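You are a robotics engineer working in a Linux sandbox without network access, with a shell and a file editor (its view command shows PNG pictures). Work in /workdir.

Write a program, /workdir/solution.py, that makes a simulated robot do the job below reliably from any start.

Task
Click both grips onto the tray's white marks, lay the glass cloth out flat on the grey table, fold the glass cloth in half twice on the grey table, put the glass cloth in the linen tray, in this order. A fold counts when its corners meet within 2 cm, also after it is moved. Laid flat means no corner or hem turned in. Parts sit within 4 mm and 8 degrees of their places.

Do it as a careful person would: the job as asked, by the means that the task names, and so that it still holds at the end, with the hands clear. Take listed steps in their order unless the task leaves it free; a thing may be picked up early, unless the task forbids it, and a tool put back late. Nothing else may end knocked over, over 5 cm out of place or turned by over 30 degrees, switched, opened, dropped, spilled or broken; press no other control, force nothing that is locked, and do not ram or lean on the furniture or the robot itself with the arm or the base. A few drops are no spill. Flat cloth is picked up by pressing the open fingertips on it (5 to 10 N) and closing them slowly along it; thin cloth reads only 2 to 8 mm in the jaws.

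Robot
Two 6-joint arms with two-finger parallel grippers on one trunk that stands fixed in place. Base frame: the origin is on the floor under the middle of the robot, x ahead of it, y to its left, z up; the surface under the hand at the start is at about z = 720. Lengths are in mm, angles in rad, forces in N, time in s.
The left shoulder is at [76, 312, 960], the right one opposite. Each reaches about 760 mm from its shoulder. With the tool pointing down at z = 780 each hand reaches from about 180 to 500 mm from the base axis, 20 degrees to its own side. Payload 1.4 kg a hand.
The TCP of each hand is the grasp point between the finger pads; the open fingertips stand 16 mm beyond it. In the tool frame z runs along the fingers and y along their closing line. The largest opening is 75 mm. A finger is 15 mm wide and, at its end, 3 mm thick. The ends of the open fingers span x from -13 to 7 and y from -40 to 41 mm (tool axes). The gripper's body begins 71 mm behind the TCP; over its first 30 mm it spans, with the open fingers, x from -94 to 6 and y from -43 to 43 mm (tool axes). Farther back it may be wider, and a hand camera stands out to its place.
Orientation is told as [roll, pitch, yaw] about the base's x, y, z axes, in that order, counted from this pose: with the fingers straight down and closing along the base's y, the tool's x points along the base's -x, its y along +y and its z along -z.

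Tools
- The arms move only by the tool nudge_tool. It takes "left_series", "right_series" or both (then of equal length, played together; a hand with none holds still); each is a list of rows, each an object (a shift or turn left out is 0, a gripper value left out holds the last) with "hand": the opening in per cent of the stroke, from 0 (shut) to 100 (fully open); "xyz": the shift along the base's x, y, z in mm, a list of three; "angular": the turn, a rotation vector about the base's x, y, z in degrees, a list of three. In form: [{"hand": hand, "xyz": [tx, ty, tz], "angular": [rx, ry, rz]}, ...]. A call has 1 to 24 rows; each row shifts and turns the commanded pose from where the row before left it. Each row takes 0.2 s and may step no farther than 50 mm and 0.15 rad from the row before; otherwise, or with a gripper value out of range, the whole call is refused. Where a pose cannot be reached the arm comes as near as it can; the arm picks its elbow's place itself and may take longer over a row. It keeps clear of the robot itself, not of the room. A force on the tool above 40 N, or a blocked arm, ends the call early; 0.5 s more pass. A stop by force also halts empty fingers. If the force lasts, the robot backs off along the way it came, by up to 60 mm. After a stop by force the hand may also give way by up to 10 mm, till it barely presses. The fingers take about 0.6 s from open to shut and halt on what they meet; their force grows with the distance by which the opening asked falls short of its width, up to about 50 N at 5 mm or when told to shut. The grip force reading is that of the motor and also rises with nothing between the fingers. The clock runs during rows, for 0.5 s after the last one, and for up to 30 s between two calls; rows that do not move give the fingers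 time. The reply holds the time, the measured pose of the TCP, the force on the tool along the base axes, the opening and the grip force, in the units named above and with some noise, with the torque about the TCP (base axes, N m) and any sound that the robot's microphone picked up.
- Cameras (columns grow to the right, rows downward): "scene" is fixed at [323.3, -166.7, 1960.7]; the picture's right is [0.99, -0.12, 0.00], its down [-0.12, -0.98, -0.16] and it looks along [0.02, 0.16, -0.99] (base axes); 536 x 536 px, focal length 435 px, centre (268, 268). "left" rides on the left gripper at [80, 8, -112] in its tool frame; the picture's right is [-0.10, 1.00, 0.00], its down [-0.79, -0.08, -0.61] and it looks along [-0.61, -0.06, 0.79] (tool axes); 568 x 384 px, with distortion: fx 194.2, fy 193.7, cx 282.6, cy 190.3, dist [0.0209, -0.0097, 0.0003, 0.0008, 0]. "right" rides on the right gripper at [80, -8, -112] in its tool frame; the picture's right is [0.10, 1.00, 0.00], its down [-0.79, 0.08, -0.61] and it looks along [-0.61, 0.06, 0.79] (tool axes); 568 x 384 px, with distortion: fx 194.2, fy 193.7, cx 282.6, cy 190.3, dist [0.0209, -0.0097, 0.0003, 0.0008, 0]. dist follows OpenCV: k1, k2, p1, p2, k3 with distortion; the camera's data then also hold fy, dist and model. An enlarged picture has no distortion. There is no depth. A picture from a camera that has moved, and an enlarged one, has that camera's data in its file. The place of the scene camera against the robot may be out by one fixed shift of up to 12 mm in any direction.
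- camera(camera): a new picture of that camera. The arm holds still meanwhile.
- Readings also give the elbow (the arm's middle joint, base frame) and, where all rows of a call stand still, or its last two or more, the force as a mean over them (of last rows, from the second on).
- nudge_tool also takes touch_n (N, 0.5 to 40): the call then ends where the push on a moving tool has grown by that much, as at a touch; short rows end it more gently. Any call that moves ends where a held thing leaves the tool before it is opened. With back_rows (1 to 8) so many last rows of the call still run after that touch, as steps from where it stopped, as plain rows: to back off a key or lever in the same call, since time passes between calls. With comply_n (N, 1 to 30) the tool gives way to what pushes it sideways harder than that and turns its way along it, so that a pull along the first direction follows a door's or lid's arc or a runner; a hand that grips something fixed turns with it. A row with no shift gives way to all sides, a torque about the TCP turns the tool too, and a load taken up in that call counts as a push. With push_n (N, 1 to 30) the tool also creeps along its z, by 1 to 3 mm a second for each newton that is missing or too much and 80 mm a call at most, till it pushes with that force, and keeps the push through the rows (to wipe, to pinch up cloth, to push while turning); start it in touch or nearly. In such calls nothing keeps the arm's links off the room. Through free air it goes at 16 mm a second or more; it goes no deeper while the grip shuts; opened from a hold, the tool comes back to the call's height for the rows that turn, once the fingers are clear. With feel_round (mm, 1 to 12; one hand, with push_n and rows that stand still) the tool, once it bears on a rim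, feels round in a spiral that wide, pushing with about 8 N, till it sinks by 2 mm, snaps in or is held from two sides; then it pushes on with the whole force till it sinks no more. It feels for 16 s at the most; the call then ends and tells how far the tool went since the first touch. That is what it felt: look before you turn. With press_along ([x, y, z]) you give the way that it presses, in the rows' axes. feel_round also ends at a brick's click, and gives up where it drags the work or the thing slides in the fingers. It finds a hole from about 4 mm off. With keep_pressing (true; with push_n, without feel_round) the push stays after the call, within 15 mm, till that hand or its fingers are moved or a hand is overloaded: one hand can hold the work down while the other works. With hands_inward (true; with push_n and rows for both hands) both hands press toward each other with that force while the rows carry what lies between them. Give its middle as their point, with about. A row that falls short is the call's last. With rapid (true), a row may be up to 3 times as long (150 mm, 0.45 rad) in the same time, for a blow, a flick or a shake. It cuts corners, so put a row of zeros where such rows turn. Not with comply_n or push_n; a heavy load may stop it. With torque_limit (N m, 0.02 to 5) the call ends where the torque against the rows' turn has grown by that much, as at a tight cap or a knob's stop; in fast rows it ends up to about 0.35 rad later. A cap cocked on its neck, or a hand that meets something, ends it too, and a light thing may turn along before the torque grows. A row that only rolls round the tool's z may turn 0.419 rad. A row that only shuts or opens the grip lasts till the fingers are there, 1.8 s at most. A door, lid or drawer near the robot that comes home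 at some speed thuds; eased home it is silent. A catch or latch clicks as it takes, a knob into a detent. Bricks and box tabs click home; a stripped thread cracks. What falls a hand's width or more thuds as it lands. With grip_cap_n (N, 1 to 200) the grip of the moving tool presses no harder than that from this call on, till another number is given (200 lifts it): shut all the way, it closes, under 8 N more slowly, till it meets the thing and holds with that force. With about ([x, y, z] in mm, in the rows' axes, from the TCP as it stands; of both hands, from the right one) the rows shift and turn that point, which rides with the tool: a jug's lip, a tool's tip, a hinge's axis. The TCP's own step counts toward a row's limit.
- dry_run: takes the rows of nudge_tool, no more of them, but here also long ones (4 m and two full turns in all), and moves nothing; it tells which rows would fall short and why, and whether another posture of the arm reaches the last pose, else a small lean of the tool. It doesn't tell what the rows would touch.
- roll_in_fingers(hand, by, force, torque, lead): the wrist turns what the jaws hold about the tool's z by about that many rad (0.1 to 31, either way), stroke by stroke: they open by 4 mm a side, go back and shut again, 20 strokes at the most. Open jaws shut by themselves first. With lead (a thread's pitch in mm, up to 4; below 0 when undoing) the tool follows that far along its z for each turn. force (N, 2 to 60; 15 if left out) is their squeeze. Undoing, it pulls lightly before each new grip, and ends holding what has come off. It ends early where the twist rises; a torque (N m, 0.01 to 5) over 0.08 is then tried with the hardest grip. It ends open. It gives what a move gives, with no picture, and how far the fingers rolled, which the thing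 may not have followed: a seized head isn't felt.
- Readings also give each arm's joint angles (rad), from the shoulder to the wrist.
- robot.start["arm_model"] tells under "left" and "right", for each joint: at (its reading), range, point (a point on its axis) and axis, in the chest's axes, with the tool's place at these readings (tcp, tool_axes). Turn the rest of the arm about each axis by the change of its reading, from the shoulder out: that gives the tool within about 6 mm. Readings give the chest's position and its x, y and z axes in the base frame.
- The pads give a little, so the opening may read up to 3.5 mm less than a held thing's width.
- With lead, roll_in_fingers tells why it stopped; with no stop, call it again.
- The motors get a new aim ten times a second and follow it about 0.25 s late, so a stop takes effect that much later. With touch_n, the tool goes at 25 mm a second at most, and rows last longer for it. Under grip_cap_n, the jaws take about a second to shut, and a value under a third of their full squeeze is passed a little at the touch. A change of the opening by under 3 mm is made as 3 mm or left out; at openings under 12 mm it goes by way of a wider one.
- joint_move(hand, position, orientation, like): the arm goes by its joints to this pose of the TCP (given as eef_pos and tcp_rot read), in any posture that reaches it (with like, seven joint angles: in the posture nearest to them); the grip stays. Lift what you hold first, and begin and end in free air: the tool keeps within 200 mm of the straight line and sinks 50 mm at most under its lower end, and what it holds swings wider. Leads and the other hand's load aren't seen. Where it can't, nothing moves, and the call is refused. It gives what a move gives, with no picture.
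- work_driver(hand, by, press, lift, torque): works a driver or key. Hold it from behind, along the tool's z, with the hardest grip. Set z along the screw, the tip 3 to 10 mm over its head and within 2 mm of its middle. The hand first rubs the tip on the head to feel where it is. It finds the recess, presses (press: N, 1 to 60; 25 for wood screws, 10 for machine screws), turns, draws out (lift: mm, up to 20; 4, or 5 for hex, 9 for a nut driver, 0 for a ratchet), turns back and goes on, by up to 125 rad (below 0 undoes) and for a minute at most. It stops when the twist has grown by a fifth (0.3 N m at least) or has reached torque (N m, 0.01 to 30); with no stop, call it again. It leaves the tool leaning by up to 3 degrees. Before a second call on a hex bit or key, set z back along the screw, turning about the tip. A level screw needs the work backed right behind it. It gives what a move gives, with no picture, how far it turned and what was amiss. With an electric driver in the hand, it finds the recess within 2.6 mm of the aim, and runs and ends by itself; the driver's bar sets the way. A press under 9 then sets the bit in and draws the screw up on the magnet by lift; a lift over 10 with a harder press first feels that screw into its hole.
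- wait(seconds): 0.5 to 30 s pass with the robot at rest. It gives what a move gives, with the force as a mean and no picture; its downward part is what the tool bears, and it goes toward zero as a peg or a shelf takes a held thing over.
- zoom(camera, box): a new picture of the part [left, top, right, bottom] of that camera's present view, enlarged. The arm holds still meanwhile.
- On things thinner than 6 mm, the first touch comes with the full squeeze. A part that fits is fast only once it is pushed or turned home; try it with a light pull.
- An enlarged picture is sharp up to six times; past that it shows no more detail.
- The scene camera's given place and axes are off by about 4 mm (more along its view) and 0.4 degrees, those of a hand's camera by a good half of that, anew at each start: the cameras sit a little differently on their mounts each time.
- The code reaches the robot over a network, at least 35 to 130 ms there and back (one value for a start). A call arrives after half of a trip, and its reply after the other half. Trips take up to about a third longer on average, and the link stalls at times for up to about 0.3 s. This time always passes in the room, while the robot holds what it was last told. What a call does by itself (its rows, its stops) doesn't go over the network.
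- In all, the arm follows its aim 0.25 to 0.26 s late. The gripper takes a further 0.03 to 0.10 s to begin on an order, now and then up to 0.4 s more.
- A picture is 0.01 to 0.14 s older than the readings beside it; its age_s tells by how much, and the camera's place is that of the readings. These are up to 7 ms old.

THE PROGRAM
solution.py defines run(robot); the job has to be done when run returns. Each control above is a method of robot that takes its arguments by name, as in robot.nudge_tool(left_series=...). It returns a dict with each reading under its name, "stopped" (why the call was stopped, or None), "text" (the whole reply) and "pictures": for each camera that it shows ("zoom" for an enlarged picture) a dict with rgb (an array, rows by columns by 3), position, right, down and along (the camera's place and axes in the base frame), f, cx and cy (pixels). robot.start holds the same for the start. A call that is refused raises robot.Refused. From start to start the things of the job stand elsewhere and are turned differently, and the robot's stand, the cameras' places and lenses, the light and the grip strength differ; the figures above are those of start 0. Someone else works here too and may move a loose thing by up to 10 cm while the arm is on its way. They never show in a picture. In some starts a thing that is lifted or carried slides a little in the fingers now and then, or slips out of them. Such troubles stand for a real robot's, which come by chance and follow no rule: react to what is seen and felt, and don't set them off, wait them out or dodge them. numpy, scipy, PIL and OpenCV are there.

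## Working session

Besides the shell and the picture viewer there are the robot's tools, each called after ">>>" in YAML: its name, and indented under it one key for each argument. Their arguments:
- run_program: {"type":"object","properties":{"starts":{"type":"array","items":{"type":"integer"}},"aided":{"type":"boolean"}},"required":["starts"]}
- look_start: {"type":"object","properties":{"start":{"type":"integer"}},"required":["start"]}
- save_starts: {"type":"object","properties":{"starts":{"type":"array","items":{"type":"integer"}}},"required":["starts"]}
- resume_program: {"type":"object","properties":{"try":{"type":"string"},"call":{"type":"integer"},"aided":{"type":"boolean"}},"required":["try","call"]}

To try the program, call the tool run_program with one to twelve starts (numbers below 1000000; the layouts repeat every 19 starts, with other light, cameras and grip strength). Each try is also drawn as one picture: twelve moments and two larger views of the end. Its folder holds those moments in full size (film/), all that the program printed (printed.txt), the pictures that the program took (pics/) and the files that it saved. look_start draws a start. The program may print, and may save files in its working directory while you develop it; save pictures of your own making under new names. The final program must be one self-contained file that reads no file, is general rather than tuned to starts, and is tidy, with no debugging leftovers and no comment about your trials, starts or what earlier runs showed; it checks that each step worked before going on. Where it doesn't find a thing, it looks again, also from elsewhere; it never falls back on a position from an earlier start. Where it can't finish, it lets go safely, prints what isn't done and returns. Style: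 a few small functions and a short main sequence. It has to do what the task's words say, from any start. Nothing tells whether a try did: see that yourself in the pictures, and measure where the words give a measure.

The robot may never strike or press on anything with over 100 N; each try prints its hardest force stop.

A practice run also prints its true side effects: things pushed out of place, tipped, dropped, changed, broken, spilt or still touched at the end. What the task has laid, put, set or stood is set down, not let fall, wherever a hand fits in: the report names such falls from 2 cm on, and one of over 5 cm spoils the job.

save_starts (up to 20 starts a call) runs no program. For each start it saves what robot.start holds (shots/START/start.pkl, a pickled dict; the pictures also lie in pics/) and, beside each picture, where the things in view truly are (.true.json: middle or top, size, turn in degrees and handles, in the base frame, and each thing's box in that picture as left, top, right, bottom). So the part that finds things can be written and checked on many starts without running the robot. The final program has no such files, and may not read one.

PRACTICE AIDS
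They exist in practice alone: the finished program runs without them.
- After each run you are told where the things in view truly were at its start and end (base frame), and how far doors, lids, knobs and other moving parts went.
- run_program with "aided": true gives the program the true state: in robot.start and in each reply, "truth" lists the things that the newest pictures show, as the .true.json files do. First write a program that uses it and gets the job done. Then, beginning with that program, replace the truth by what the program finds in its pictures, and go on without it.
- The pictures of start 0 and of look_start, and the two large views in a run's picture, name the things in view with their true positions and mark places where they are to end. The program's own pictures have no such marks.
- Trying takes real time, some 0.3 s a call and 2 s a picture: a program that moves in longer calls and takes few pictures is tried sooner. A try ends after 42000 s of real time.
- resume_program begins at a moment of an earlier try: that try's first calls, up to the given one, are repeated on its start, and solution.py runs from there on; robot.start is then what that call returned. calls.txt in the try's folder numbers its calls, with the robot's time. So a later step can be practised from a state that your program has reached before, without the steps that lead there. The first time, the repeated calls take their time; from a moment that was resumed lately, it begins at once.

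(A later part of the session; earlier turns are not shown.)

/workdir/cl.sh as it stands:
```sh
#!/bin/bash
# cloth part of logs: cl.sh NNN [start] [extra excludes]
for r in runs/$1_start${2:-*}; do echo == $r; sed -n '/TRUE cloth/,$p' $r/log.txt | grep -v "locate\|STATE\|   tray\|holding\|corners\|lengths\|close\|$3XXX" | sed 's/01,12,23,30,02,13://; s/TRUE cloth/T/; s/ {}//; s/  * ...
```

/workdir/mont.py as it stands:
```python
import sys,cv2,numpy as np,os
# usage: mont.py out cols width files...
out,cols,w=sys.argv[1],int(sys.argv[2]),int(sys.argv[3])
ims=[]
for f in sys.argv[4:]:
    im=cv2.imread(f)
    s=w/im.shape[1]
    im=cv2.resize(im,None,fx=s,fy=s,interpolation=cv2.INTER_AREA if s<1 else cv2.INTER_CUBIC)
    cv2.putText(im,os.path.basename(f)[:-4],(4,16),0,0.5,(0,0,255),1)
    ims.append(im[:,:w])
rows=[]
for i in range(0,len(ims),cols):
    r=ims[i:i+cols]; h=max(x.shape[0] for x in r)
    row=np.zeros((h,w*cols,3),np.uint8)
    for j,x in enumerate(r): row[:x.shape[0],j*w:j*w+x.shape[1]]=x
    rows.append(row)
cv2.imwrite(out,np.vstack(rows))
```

```bash
cd /workdir && ./cl.sh 065; cat > mm.sh <<'E'
#!/bin/bash
# mm.sh NNN start cols width pattern
python3 mont.py m.png ${3:-6} ${4:-270} $(ls runs/$1_start$2/d*.png | grep "${5:-peek\|cloth}")
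E
chmod +x mm.sh; ./mm.sh 065 17
```

```text
== runs/065_start17
 T [[357, 112, 721], [516, 25, 722], [434, -179, 722], [273, -264, 722]] 0.45 764.0 [181.2 219.9 182.1 385.3 301. 377.6]
 pinch left off [0.4 0.4 2.9] [ 2.7 -2.2 0.9] tilt [-0. -0.4] F 14.9 w 3.4
 pinch right off [-0.1 0.4 4. ] [-2.4 -4.4 2.9] tilt [ 0.2 -1.5] F 16.4 w 2.4
 widths [3.4, 2.3]
 pinched [[367, 56, 758], [298, -259, 761]] [[338, 78, 741], [516, 26, 722], [434, -178, 722], [283, -244, 730]] 0-1 [-178 52 19] 3-2 [-151 -66 8]
 span 405.0 385.1
 down [[331, 90, 737], [332, -291, 737]] [[299, 103, 721], [487, 192, 722], [640, -252, 721], [325, -263, 720]] 0-1 [-188 -89 -1] 3-2 [-315 -11 -1]
opened t=208.9 left [332.5 115.9 736.8] lag [ 16.8 -20.3 8.5] [-4.7 -3.2 -0.2] F [-0.2 -2.2 6.7] w 43.8
opened t=208.9 right [ 332.9 -316. 737.6] lag [14. 11.9 8.6] [ 3.1 -2.2 0.4] F [-0.5 3.2 6.3] w 44.6
 opened [[333, 116, 737], [333, -316, 738]] [[298, 156, 720], [488, 192, 722], [644, -252, 721], [326, -266, 720]] 0-1 [-190 -36 -2] 3-2 [-318 -14 -1]
 T [[301, 166, 721], [488, 192, 722], [644, -252, 721], [327, -257, 721]] 0.79 754.0 [188.8 470.6 317. 423.8 540.7 477. ]
 pinch right off [1.5 1.5 2.9] [4.1 1.5 2.1] tilt [-0.1 -0. ] F 14.8 w 2.5
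 pinch left off [ 1.5 -1.5 2.7] [ 4.4 -7.5 0.1] tilt [-0.2 -1.4] F 14.7 w 3.2
 widths [2.5, 3.2]
 pinched [[334, -258, 759], [347, 101, 761]] [[317, 114, 744], [486, 192, 721], [642, -253, 721], [341, -230, 721]] 0-1 [-169 -78 23] 3-2 [-301 23 0]
 span 393.0 370.6
 down [[332, 81, 738], [330, -284, 736]] [[301, 94, 721], [459, 148, 721], [640, -272, 721], [319, -311, 722]] 0-1 [-158 -54 0] 3-2 [-321 -39 1]
opened t=268.4 left [329.7 101.7 737.9] lag [ 18.6 -24.7 6.8] [-5.6 -3.7 -0.4] F [ 0.1 -4.5 6.4] w 45.8
opened t=268.4 right [ 333.9 -304.4 737.1] lag [12.6 15.1 7.9] [ 3.7 -2.4 0.8] F [0.8 4.9 7.9] w 46.3
 opened [[330, 102, 738], [334, -304, 737]] [[298, 145, 720], [459, 148, 722], [644, -273, 721], [336, -357, 722]] 0-1 [-161 -3 -2] 3-2 [-308 -84 1]
 T [[295, 136, 721], [459, 148, 722], [646, -273, 721], [330, -353, 722]] 0.79 748.0 [164.4 460.7 326. 490.3 539. 517.3]
 pinch left off [ 1.2 -1.6 2.3] [ 5.8 -8.6 1.5] tilt [ 0.1 -1.6] F 13.6 w 3.8
 pinch right off [ 1.2 -0.2 1.6] [3.2 1.2 0.7] tilt [-0.1 0.4] F 13.0 w 2.2
 widths [3.7, 2.2]
 pinched [[339, 69, 760], [331, -319, 759]] [[297, 96, 733], [459, 148, 722], [641, -272, 721], [323, -318, 728]] 0-1 [-162 -52 11] 3-2 [-318 -46 7]
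 span 417.0 402.4
 down [[331, 100, 738], [329, -302, 737]] [[294, 133, 721], [441, 151, 721], [632, -247, 721], [321, -304, 721]] 0-1 [-147 -18 0] 3-2 [-311 -57 0]
opened t=323.4 left [330.5 119.4 737.4] lag [ 16.4 -21.5 2.3] [-5.2 -2.7 0.1] F [ 1.1 -4.6 5.3] w 46.1
opened t=323.4 right [ 332.4 -319.6 737.4] lag [11. 13.1 7.4] [ 3.3 -1.8 0.7] F [0.1 4.5 7.5] w 46.7
 opened [[330, 119, 737], [332, -320, 737]] [[294, 157, 721], [439, 150, 721], [636, -251, 721], [327, -345, 721]] 0-1 [-145 7 0] 3-2 [-309 -94 0]
 T [[289, 158, 721], [439, 150, 721], [631, -253, 721], [307, -323, 722]] 0.76 752.0 [150.2 446.4 331.5 481.3 534.7 491.1]
 flat? [486.2 332.2 386. 261.8] [541.8 504.3] 0.744
 pinch right off [1.2 0.8 1.6] [2.5 1.1 0.8] tilt [-0.3 -0.2] F 11.4 w 2.3
 pinch left off [ 1.1 -2.6 4.7] [ 2.7 -8.3 0.4] tilt [-0.3 -1.2] F 11.4 w 4.3
 widths [2.3, 4.2]
 pinched [[318, -286, 760], [326, 94, 762]] [[291, 110, 742], [438, 151, 721], [621, -250, 721], [307, -284, 729]] 0-1 [-147 -41 21] 3-2 [-314 -34 8]
 span 417.0 397.6
 down [[333, 96, 738], [331, -297, 737]] [[298, 111, 720], [451, 147, 721], [628, -258, 721], [321, -299, 721]] 0-1 [-153 -36 -1] 3-2 [-307 -41 0]
opened t=375.2 left [333. 118.4 737.5] lag [ 23.4 -21.5 4.1] [-4.8 -4.1 0. ] F [ 0.7 -3.6 8.2] w 44.3
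opened t=375.2 right [ 334.1 -319.2 737.2] lag [10.7 8.2 5.5] [ 1.9 -1.5 0.6] F [-0.8 2.7 4.3] w 44.2
 opened [[333, 118, 738], [334, -319, 737]] [[299, 161, 720], [449, 146, 721], [637, -259, 721], [325, -341, 721]] 0-1 [-150 15 -1] 3-2 [-312 -82 0]
 T [[297, 164, 721], [449, 146, 721], [636, -259, 721], [312, -326, 722]] 0.77 751.0 [153.1 446.1 330.9 490.2 542.1 491.5]
 box (array([485.4, -85.1, 722. ]), [490.30340576171875, 311.54376220703125], -88.49914383888245)
```

View /workdir/m.png

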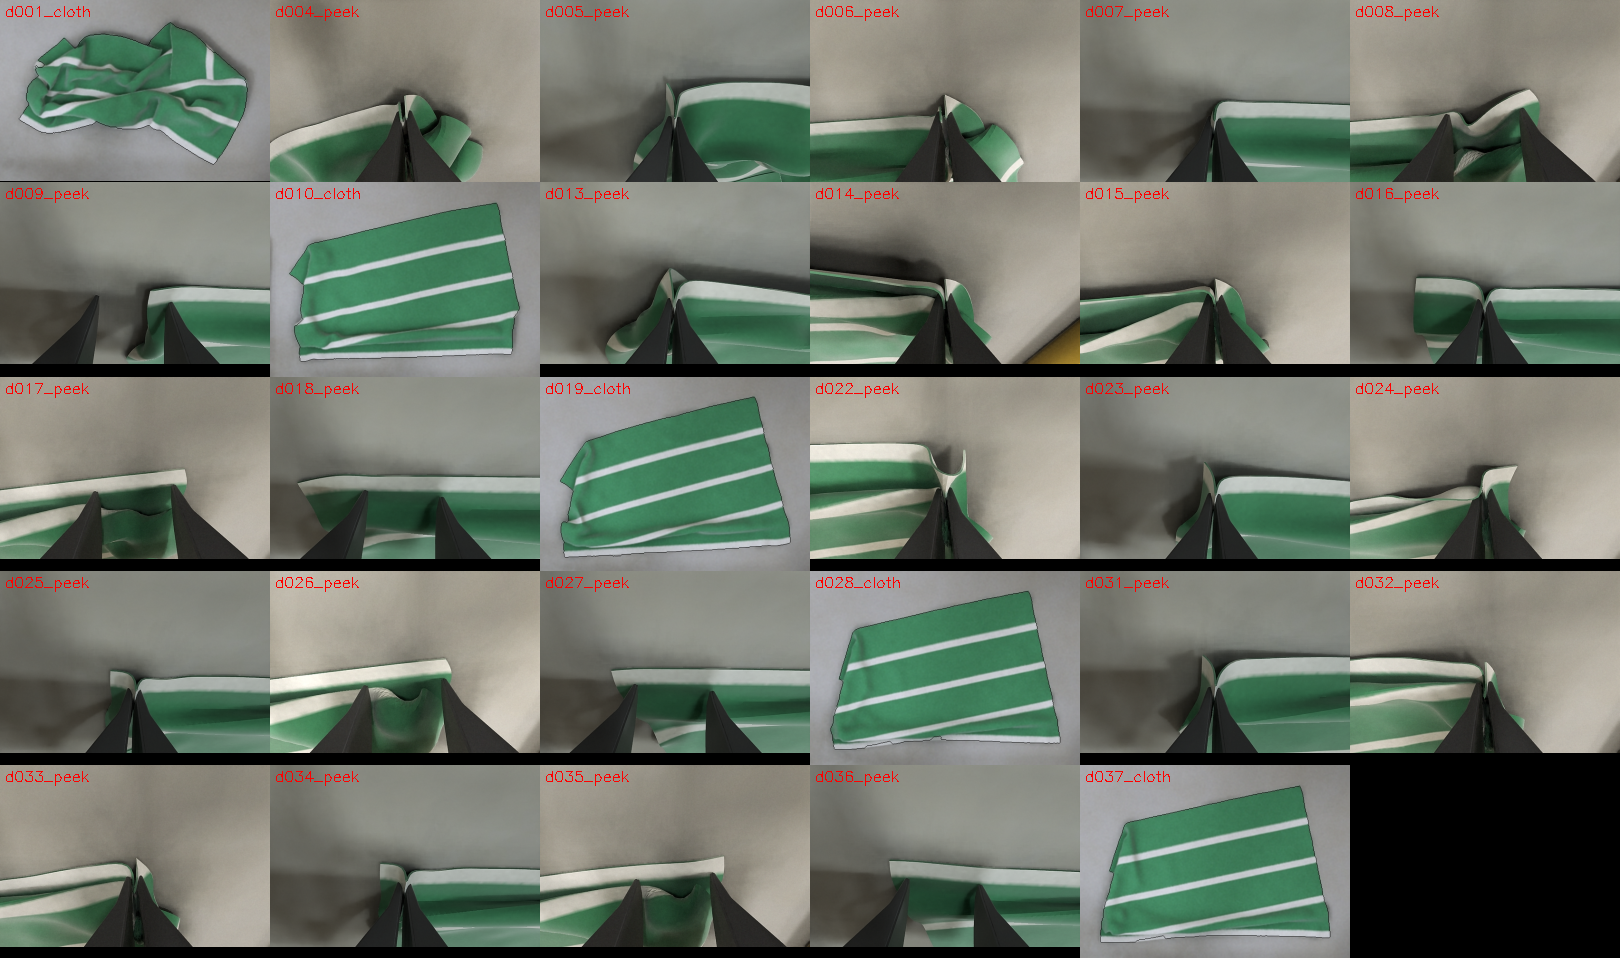

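```bash
cd /workdir && wc -l src/*.py dev/q1.py && cat b.sh x3.sh cl.sh mm.sh
```

```text
   58 src/0_dev.py
  321 src/1_core.py
  124 src/2_vision.py
  249 src/3_tray.py
  129 src/4_see.py
  287 src/5_cloth.py
   47 src/6_main.py
   89 dev/q1.py
 1304 total
#!/bin/bash
./mk.sh src/1_core.py src/0_dev.py src/2_vision.py src/3_tray.py src/4_see.py src/5_cloth.py "$@"
#!/bin/bash
# x3.sh RUN nth-STATE devfile TESTS : builds, prints the call to resume at
L=$(grep STATE runs/$1/log.txt | sed -n "$2p"); S=$(echo $L | sed 's/.*\[/[/; s/\].*/]/'); T=$(echo $L | cut -d' ' -f2)
(cat dev/$3.py; echo "STATE = $S"; echo "TESTS = $4") > dev/_v.py; ./b.sh dev/_v.py | head -1
awk -v t=$T '$2+0<=t+0.001 && $4=="nudge_tool"{l=$0} END{print "resume at:", l}' runs/$1/calls.txt | cut -c1-60
#!/bin/bash
# cloth part of logs: cl.sh NNN [start] [extra excludes]
for r in runs/$1_start${2:-*}; do echo == $r; sed -n '/TRUE cloth/,$p' $r/log.txt | grep -v "locate\|STATE\|   tray\|holding\|corners\|lengths\|close\|$3XXX" | sed 's/01,12,23,30,02,13://; s/TRUE cloth/T/; s/ {}//; s/  */ /g' | awk '!seen[substr($0,1,75)]++' | cut -c1-${W:-170}; done
#!/bin/bash
# mm.sh NNN start cols width pattern
python3 mont.py m.png ${3:-6} ${4:-270} $(ls runs/$1_start$2/d*.png | grep "${5:-peek\|cloth}")
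```

```bash
cd /workdir && cat src/0_dev.py src/1_core.py
```

```text
# DEV-BEGIN
import pickle, time, builtins
LOG = open("log.txt", "a", buffering=1) if __name__ != "__main__" else None
def print(*a, **k):
    builtins.print(*a, **k, file=LOG)
def notes(reply):
    extra = [l for l in reply["text"].split("\n") if not l.startswith(("t:", "left_", "right_", "chest", "left joints allow", "right joints allow", "stops so far"))]
    if extra: print("   note:", reply["t"], [e[:150] for e in extra])

COUNT = [0]
def save(name, image):
    COUNT[0] += 1
    cv2.imwrite(f"d{COUNT[0]:03d}_{name}.png", np.clip(image[:, :, ::-1], 0, 255).astype(np.uint8))

def show_fit(rig, hand, view, points, change, after, fitted, seen, before):
    e = rig.error(hand, rig.joints(hand)); sd = np.sqrt(np.diag(after))
    print(f"   locate#{COUNT[0] + 1}", hand, "chg", change[:3], np.degrees(change[3:]), "err", e[:3], np.degrees(e[3:]), "sd", sd[:3], np.degrees(sd[3:]), "fit", fitted, "/", seen, "chi", round(change @ np.linalg.solve(before, change), 1))
    im = view.image.copy()
    for q in view.pixels(points)[::3]:
        if 0 <= q[0] < im.shape[1] - 1 and 0 <= q[1] < im.shape[0] - 1: im[int(q[1] + 0.5), int(q[0] + 0.5)] = (255, 0, 0)
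    save("loc_" + hand, im)

def show(rig, tag, hands=HANDS):
    for h in hands:
        print(f"{tag} t={rig.now['t']} {h}", rig.pose(h).pos, "lag", rig.read(h).pos - rig.aim[h].pos, np.degrees(turn_between(rig.aim[h].rot, rig.read(h).rot)), "F", np.array(rig.now[h + "_contact_force"]), "w", rig.width(h))

def true_things(rig, name):
    return [x for x in (getattr(rig, "truth", None) or []) if x["name"] == name]

def true_corners(rig):
    for t in true_things(rig, "glass cloth"):
        c = np.array(t["own_corners"])
        print("   TRUE cloth", c.astype(int).tolist(), t["lies_open"], t["top_z"], "01,12,23,30,02,13:", np.array([norm(c[i] - c[j]) for i, j in ((0, 1), (1, 2), (2, 3), (3, 0), (0, 2), (1, 3))]), {k: v for k, v in t.items() if k not in ("name", "centre", "corners", "own_corners", "top_z", "lies_open")})
        return c

def dump(rig):
    print("STATE", rig.now["t"], repr(dict(state=rig.calibration.state.round(5).tolist())))

def true_grips(rig, tag=""):
    trays = [t for t in true_things(rig, "linen tray") if "centre" in t]
    for g in true_things(rig, "tray grip"):
        if trays and (not tag or g["centre"][2] > 740):
            t = trays[0]; d = np.array(g["centre"]) - t["centre"]
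            print("   TRUE grip", tag, "in tray", np.array([d @ heading(t["yaw"] + 90), d @ heading(t["yaw"] + 180)]), g["foot_top_z"], "yaw", wrap(g["yaw"] - t["yaw"], 180), "tilt", g["tilt"], "tray", t["centre"][:2], t["yaw"] + 90)
# DEV-END

# DEV-BEGIN
def restore(rig, state):
    rig.calibration.state = np.array(state); rig.calibration.spread *= 0.15
S17 = [-3e-05, -0.00263, 0.00853, -0.06736, -0.00308, 0.07092, -0.0169, 0.00509, -0.02083, -0.02843, 0.01307, 0.01047, -3.3957, -8.29311, -0.1647]
# DEV-END
# DEV-BEGIN
def peek(rig, hand="left"):
    v = rig.glance(hand); c = true_things(rig, "glass cloth")
    print("   peek", np.array(c[0]["own_corners"]).astype(int).tolist() if c else None)
    save("peek", v.image)
# DEV-END
"""Click two grips onto a tray, spread a glass cloth, fold it twice and lay it in the tray.

All places are in the frame of the scene camera's picture. The hand cameras are matched against what
that picture shows, and a running estimate of the arms' joint errors turns such places into commands.
"""
import copy
from collections import namedtuple
from contextlib import suppress
from itertools import product

import cv2
import numpy as np
from scipy import ndimage
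from scipy.spatial import cKDTree
from scipy.spatial.transform import Rotation

np.set_printoptions(precision=1, suppress=True, linewidth=170)  # DEV
HANDS = ("left", "right")
UP = np.array([0.0, 0.0, 1.0])
TOOL_DOWN = np.diag([-1.0, 1.0, -1.0])
TABLE = 720.0
TIP = 16.5  # from the TCP down to where the fingertips touch
STROKE = 75.0
TRUNK = 238.0  # how far ahead an upright wrist has to stay to clear the robot
JOINT_STIFFNESS = np.array([70.0, 70.0, 70.0, 8.7, 8.7, 8.7])  # N m per rad

Pose = namedtuple("Pose", "pos rot")
norm = np.linalg.norm


class Trouble(Exception):
    """A step did not go as planned."""


# ---------------------------------------------------------------- geometry

def unit(vector):
    return np.asarray(vector, float) / (norm(vector) + 1e-12)


def turn(rotation_vector):
    return cv2.Rodrigues(np.asarray(rotation_vector, float))[0]


def turn_between(start, end):
    return Rotation.from_matrix(end @ start.T).as_rotvec()


def heading(degrees):
    return np.array([np.cos(np.radians(degrees)), np.sin(np.radians(degrees)), 0.0])


def bearing(vector):
    return np.degrees(np.arctan2(vector[1], vector[0]))


def wrap(degrees, period=360.0):
    return (degrees + period / 2) % period - period / 2


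def at(place, z):
    return np.array([place[0], place[1], z], float)


def raised(pose, height):
    return Pose(pose.pos + height * UP, pose.rot)


def facing(degrees, lean=0.0):
    """The tool with its camera behind it and its fingers leaning toward a bearing; it closes across that."""
    return turn(np.radians(degrees) * UP) @ turn([0.0, -np.radians(lean), 0.0]) @ TOOL_DOWN


# ---------------------------------------------------------------- the robot

class Arm:
    """Kinematics of one arm."""

    def __init__(self, model, chest):
        self.real = [i for i, axis in enumerate(model["axis"]) if norm(axis) > 0.5]
        self.home = np.array(model["at"])[self.real]
        self.low, self.high = np.array(model["range"])[self.real].T
        self.points = np.array(model["point"])[self.real] + chest
        self.axes = np.array([unit(model["axis"][i]) for i in self.real])
        self.tool = Pose(np.array(model["tcp"]) + chest, np.array(model["tool_axes"]).T)

    def forward(self, joints):
        """The tool's pose, and its shift and turn per rad of each joint."""
        rot, shift, points, axes = np.eye(3), np.zeros(3), [], []
        for axis, point, angle in zip(self.axes, self.points, joints - self.home):
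            points.append(rot @ point + shift)
            axes.append(rot @ axis)
            step = turn(axis * angle)
            shift, rot = shift + rot @ (point - step @ point), rot @ step
        pose = Pose(rot @ self.tool.pos + shift, rot @ self.tool.rot)
        return pose, np.vstack([np.cross(axes, pose.pos - np.array(points)).T, np.array(axes).T])

    def solve(self, pose, margin=0.0):
        """The joint angles that come nearest to a pose, and whether they reach it."""
        low, high = self.low + margin * np.array([1, 1, 5, 1, 1, 1]), self.high - margin
        scale = np.repeat([1.0, 200.0], 3)
        joints = self.home.copy()
        for _ in range(25):
            now, slopes = self.forward(joints)
            miss, slopes = scale * np.r_[pose.pos - now.pos, turn_between(now.rot, pose.rot)], scale[:, None] * slopes
            if norm(miss) < 0.3:
                return joints, True
            step = np.linalg.solve(slopes.T @ slopes + 30 * np.eye(6), slopes.T @ miss)
            joints = np.clip(joints + step * min(1.0, 0.5 / np.abs(step).max()), low, high)
        return joints, False


class Calibration:
    """A Kalman filter for both arms' joint errors and the scene camera's shift."""

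    FIRST = np.radians([0.7, 0.7, 1.0, 2.5, 2.0, 2.5])
    DRIFT = np.radians([0.25, 0.25, 0.35, 0.9, 0.6, 0.6])

    def __init__(self):
        self.state = np.zeros(15)
        self.spread = np.diag(np.r_[self.FIRST, self.FIRST, 9.0, 9.0, 1.5] ** 2)
        self.posture = {}

    @staticmethod
    def effect(hand, slopes):
        blocks = [slopes * (hand == other) for other in HANDS]
        return np.hstack(blocks + [np.eye(6, 3)])

    def error(self, hand, slopes):
        return self.effect(hand, slopes) @ self.state

    def doubt(self, hand, joints, slopes):
        """The covariance of the error at a new posture."""
        share = min(1.0, 0.1 + norm(joints - self.posture.get(hand, joints)))
        self.posture[hand] = joints
        own = np.arange(6) + 6 * HANDS.index(hand)
        self.spread[own, own] += share * self.DRIFT ** 2
        effect = self.effect(hand, slopes)
        return effect @ self.spread @ effect.T

    def learn(self, hand, slopes, change, before, after):
        gain = self.spread @ self.effect(hand, slopes).T @ np.linalg.inv(before)
        self.state += gain @ change
        self.spread -= gain @ (before - after) @ gain.T


class Rig:
    """The robot with its commanded poses, its latest readings and its calibration."""

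    def __init__(self, robot):
        self.robot, self.now = robot, robot.start
        if "left_eef_pos" not in self.now:  # DEV
            self.now = robot.wait(seconds=0.5)  # DEV
        if "scene" not in robot.start["pictures"]:  # DEV
            robot.start["pictures"]["scene"] = robot.camera(camera="scene")["pictures"]["scene"]  # DEV
        self.scene = View(robot.start["pictures"]["scene"])
        self.arms = {h: Arm(robot.start["arm_model"][h], np.array(self.now["chest position"])) for h in HANDS}
        self.aim = {h: self.read(h) for h in HANDS}
        self.trim = {h: np.zeros(6) for h in HANDS}  # what the joints' sag and friction take from a command just now
        self.jolted = set()  # hands whose command is not known well since a stop
        self.clicks = 0
        self.calibration = Calibration()

    def read(self, hand):
        rot = Rotation.from_euler("xyz", self.now[hand + "_tcp_rot"]).as_matrix() @ TOOL_DOWN
        return Pose(np.array(self.now[hand + "_eef_pos"]), rot)

    def joints(self, hand):
        return np.array(self.now[hand + "_joint angles"])[self.arms[hand].real]

    def width(self, hand):
        return self.now[hand + "_grip_width"]

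    def error(self, hand, joints):
        return self.calibration.error(hand, self.arms[hand].forward(joints)[1])

    def pose(self, hand):
        """Where the tool truly is, as far as is known."""
        read, error = self.read(hand), self.error(hand, self.joints(hand))
        return Pose(read.pos + error[:3], turn(error[3:]) @ read.rot)

    def command(self, hand, pose, load=(0.0, 0.0, 0.0)):
        """The command that brings the tool truly to a pose, also where a load (N) acts on its fingertips."""
        arm = self.arms[hand]
        slopes = arm.forward(arm.solve(pose)[0])[1]
        torques = slopes.T @ np.r_[load, np.cross(-TIP * UP, load)] / 1000
        change = self.trim[hand] - self.calibration.error(hand, slopes) - slopes @ (torques / JOINT_STIFFNESS)
        return Pose(pose.pos + change[:3], turn(change[3:]) @ pose.rot)

    def reaches(self, hand, pose, load=(0.0, 0.0, 0.0)):
        goal = self.command(hand, pose, load)
        overhang = 42 * max(0.0, -goal.rot[0, 0]) + 105 * min(goal.rot[0, 2], 0.55)
        return goal.pos[0] - overhang > TRUNK and self.arms[hand].solve(goal, 0.08)[1]

    def play(self, rows, **options):
        """Send rows; a stop, a slip or a row that falls short is trouble."""
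        for first in range(0, len(next(iter(rows.values()))), 24):
            self.now = self.robot.nudge_tool(**{h + "_series": r[first:first + 24] for h, r in rows.items()}, **options)
            notes(self.now)  # DEV
            self.clicks += any(line.startswith("heard") and ("snap" in line or "click" in line) for line in self.now["text"].splitlines())
            if self.now["stopped"] or "out of reach" in self.now["text"]:
                self.aim.update({h: self.read(h) for h in rows})
                self.jolted.update(rows)
                raise Trouble(self.now["stopped"] or "a place is out of reach")

    def steer(self, paths, step=30.0, openings=(), **options):
        """Play paths of commanded poses, at most step mm a row, with an opening of the jaws for each pose if given."""
        rows = {h: [] for h in paths}
        for index, goals in enumerate(zip(*paths.values())):
            legs = {h: (goal.pos - self.aim[h].pos, turn_between(self.aim[h].rot, goal.rot)) for h, goal in zip(paths, goals)}
            count = int(max(max(norm(shift) / step, norm(spin) / min(0.14, 0.006 * step)) for shift, spin in legs.values())) + 1
            jaws = {"hand": 100 * openings[index] / STROKE} if len(openings) else {}
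            for hand, (shift, spin) in legs.items():
                rows[hand] += [{"xyz": (shift / count).tolist(), "angular": np.degrees(spin / count).tolist(), **jaws}] * count
            self.aim.update(zip(paths, goals))
        self.play(rows, **options)

    def move(self, paths, step=30.0, load=(0.0, 0.0, 0.0), **options):
        """Move hands together through true poses: one pose or a list of them for each."""
        paths = {h: [path] if isinstance(path, Pose) else path for h, path in paths.items()}
        self.steer({h: [self.command(h, pose, load) for pose in path] for h, path in paths.items()}, step, **options)

    def travel(self, goals):
        """Move hands through free air the way that their joints turn, rising or sinking evenly."""
        paths = {}
        for hand, goal in goals.items():
            arm, start = self.arms[hand], self.pose(hand)
            self.trim[hand] = np.zeros(6)
            if hand in self.jolted:
                self.jolted.remove(hand)
                self.aim[hand] = self.read(hand)
            first, last = arm.solve(start)[0], arm.solve(goal)[0]
            between = {share: arm.forward(first + share * (last - first))[0] for share in (0.25, 0.5, 0.75)}
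            paths[hand] = [Pose(at(pose.pos, start.pos[2] + share * (goal.pos - start.pos)[2]), pose.rot) for share, pose in between.items()] + [goal]
        self.move(paths, step=48)

    def settle(self, goals, within=1.0, tries=4):
        """Go to poses in free air and work off what the soft joints fall short of them."""
        self.move(goals, step=15)
        for _ in range(tries):
            misses = {h: np.r_[goal.pos - self.pose(h).pos, turn_between(self.pose(h).rot, goal.rot)] for h, goal in goals.items()}
            if all(norm(miss[:3]) < within and norm(miss[3:]) < 0.009 * within for miss in misses.values()):
                return
            for hand, miss in misses.items():
                self.trim[hand] += 0.9 * miss
            self.move(goals)

    def press(self, goals, force):
        """Bear down on what the tools rest on at these poses, without skidding."""
        self.move(goals, step=7, load=force * UP)

    def stands_at(self, hand, height):
        """Correct the calibration by the known height of a tool that rests on something."""
        joints = self.joints(hand)
        slopes = self.arms[hand].forward(joints)[1]
        before = self.calibration.doubt(hand, joints, slopes)
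        gain = before[2] / (before[2, 2] + 1.0)
        self.calibration.learn(hand, slopes, gain * (height - self.pose(hand).pos[2]), before, before - np.outer(gain, before[2]))

    def unload(self, hands):
        """Take the push off the tools, so that they cannot spring forward."""
        with suppress(Trouble):
            self.steer({h: [raised(self.read(h), 2)] for h in hands}, step=20)

    def jaws(self, hands, *openings, **options):
        self.play({h: [{"hand": 100 * mm / STROKE} for mm in openings] for h in hands}, **options)

    def look(self, centre, half):
        """An enlarged scene picture of a square on the table."""
        corners = self.scene.pixels([at(centre, TABLE) + 1.2 * half * heading(angle) for angle in range(0, 360, 30)])
        size = self.scene.image.shape[0]
        span = int(min(np.ptp(corners, axis=0).max(), size))
        left, top = np.clip(corners.mean(0) - span / 2, 0, size - span).astype(int).tolist()
        reply = self.robot.zoom(camera="scene", box=[left, top, left + span, top + span])
        self.truth = reply.get("truth")  # DEV
        return View(reply["pictures"]["zoom"])

    def glance(self, hand):
        """A picture of a hand's camera, placed where that camera truly is."""
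        reply = self.robot.camera(camera=hand)
        self.truth = reply.get("truth")  # DEV
        return View(reply["pictures"][hand]).moved(self.read(hand).pos, self.error(hand, self.joints(hand)))

    def locate(self, hand, outline, colour, blur=1.0):
        """Correct the calibration by matching a hand's picture to a known outline; gives the corrected picture."""
        view, pose, joints = self.glance(hand), self.pose(hand), self.joints(hand)
        places, normals = borders(colour(view.image))
        clear = clear_of_fingers(view, pose, self.width(hand), places)
        slopes = self.arms[hand].forward(joints)[1]
        before = self.calibration.doubt(hand, joints, slopes)
        points, tangents = outline(view)
        change, after, fitted = align(places[clear], normals[clear], lambda change: drawn(view.moved(pose.pos, change), points, tangents), before, blur)
        show_fit(self, hand, view.moved(pose.pos, change), points, change, after, fitted, clear.sum(), before)  # DEV
        if fitted < 60 or change @ np.linalg.solve(before, change) > 45:
            raise Trouble("the hand camera does not see things where they were")
        self.calibration.learn(hand, slopes, change, before, after)
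        return view.moved(pose.pos, change)



PARKED = {"left": Pose(np.array([170.0, 520.0, 960.0]), facing(30)), "right": Pose(np.array([130.0, -80.0, 1010.0]), facing(75, 25))}


def park(rig, hands=HANDS):
    """Take hands up and out of the scene camera's way."""
    poses = {h: rig.pose(h) for h in hands}
    with suppress(Trouble):
        rig.move({h: Pose(at(pose.pos, max(pose.pos[2], 830)), pose.rot) for h, pose in poses.items()}, step=40)
    rig.travel({h: PARKED[h] for h in hands})


def let_go(rig, hands):
    """Open hands where they are, and park them."""
    opening = max(40, *(rig.width(h) for h in hands))
    for _ in range(4):
        rig.unload(hands)
        with suppress(Trouble):
            rig.jaws(hands, opening)
        if min(rig.width(h) for h in hands) > opening - 5:
            break
    park(rig, hands)
```

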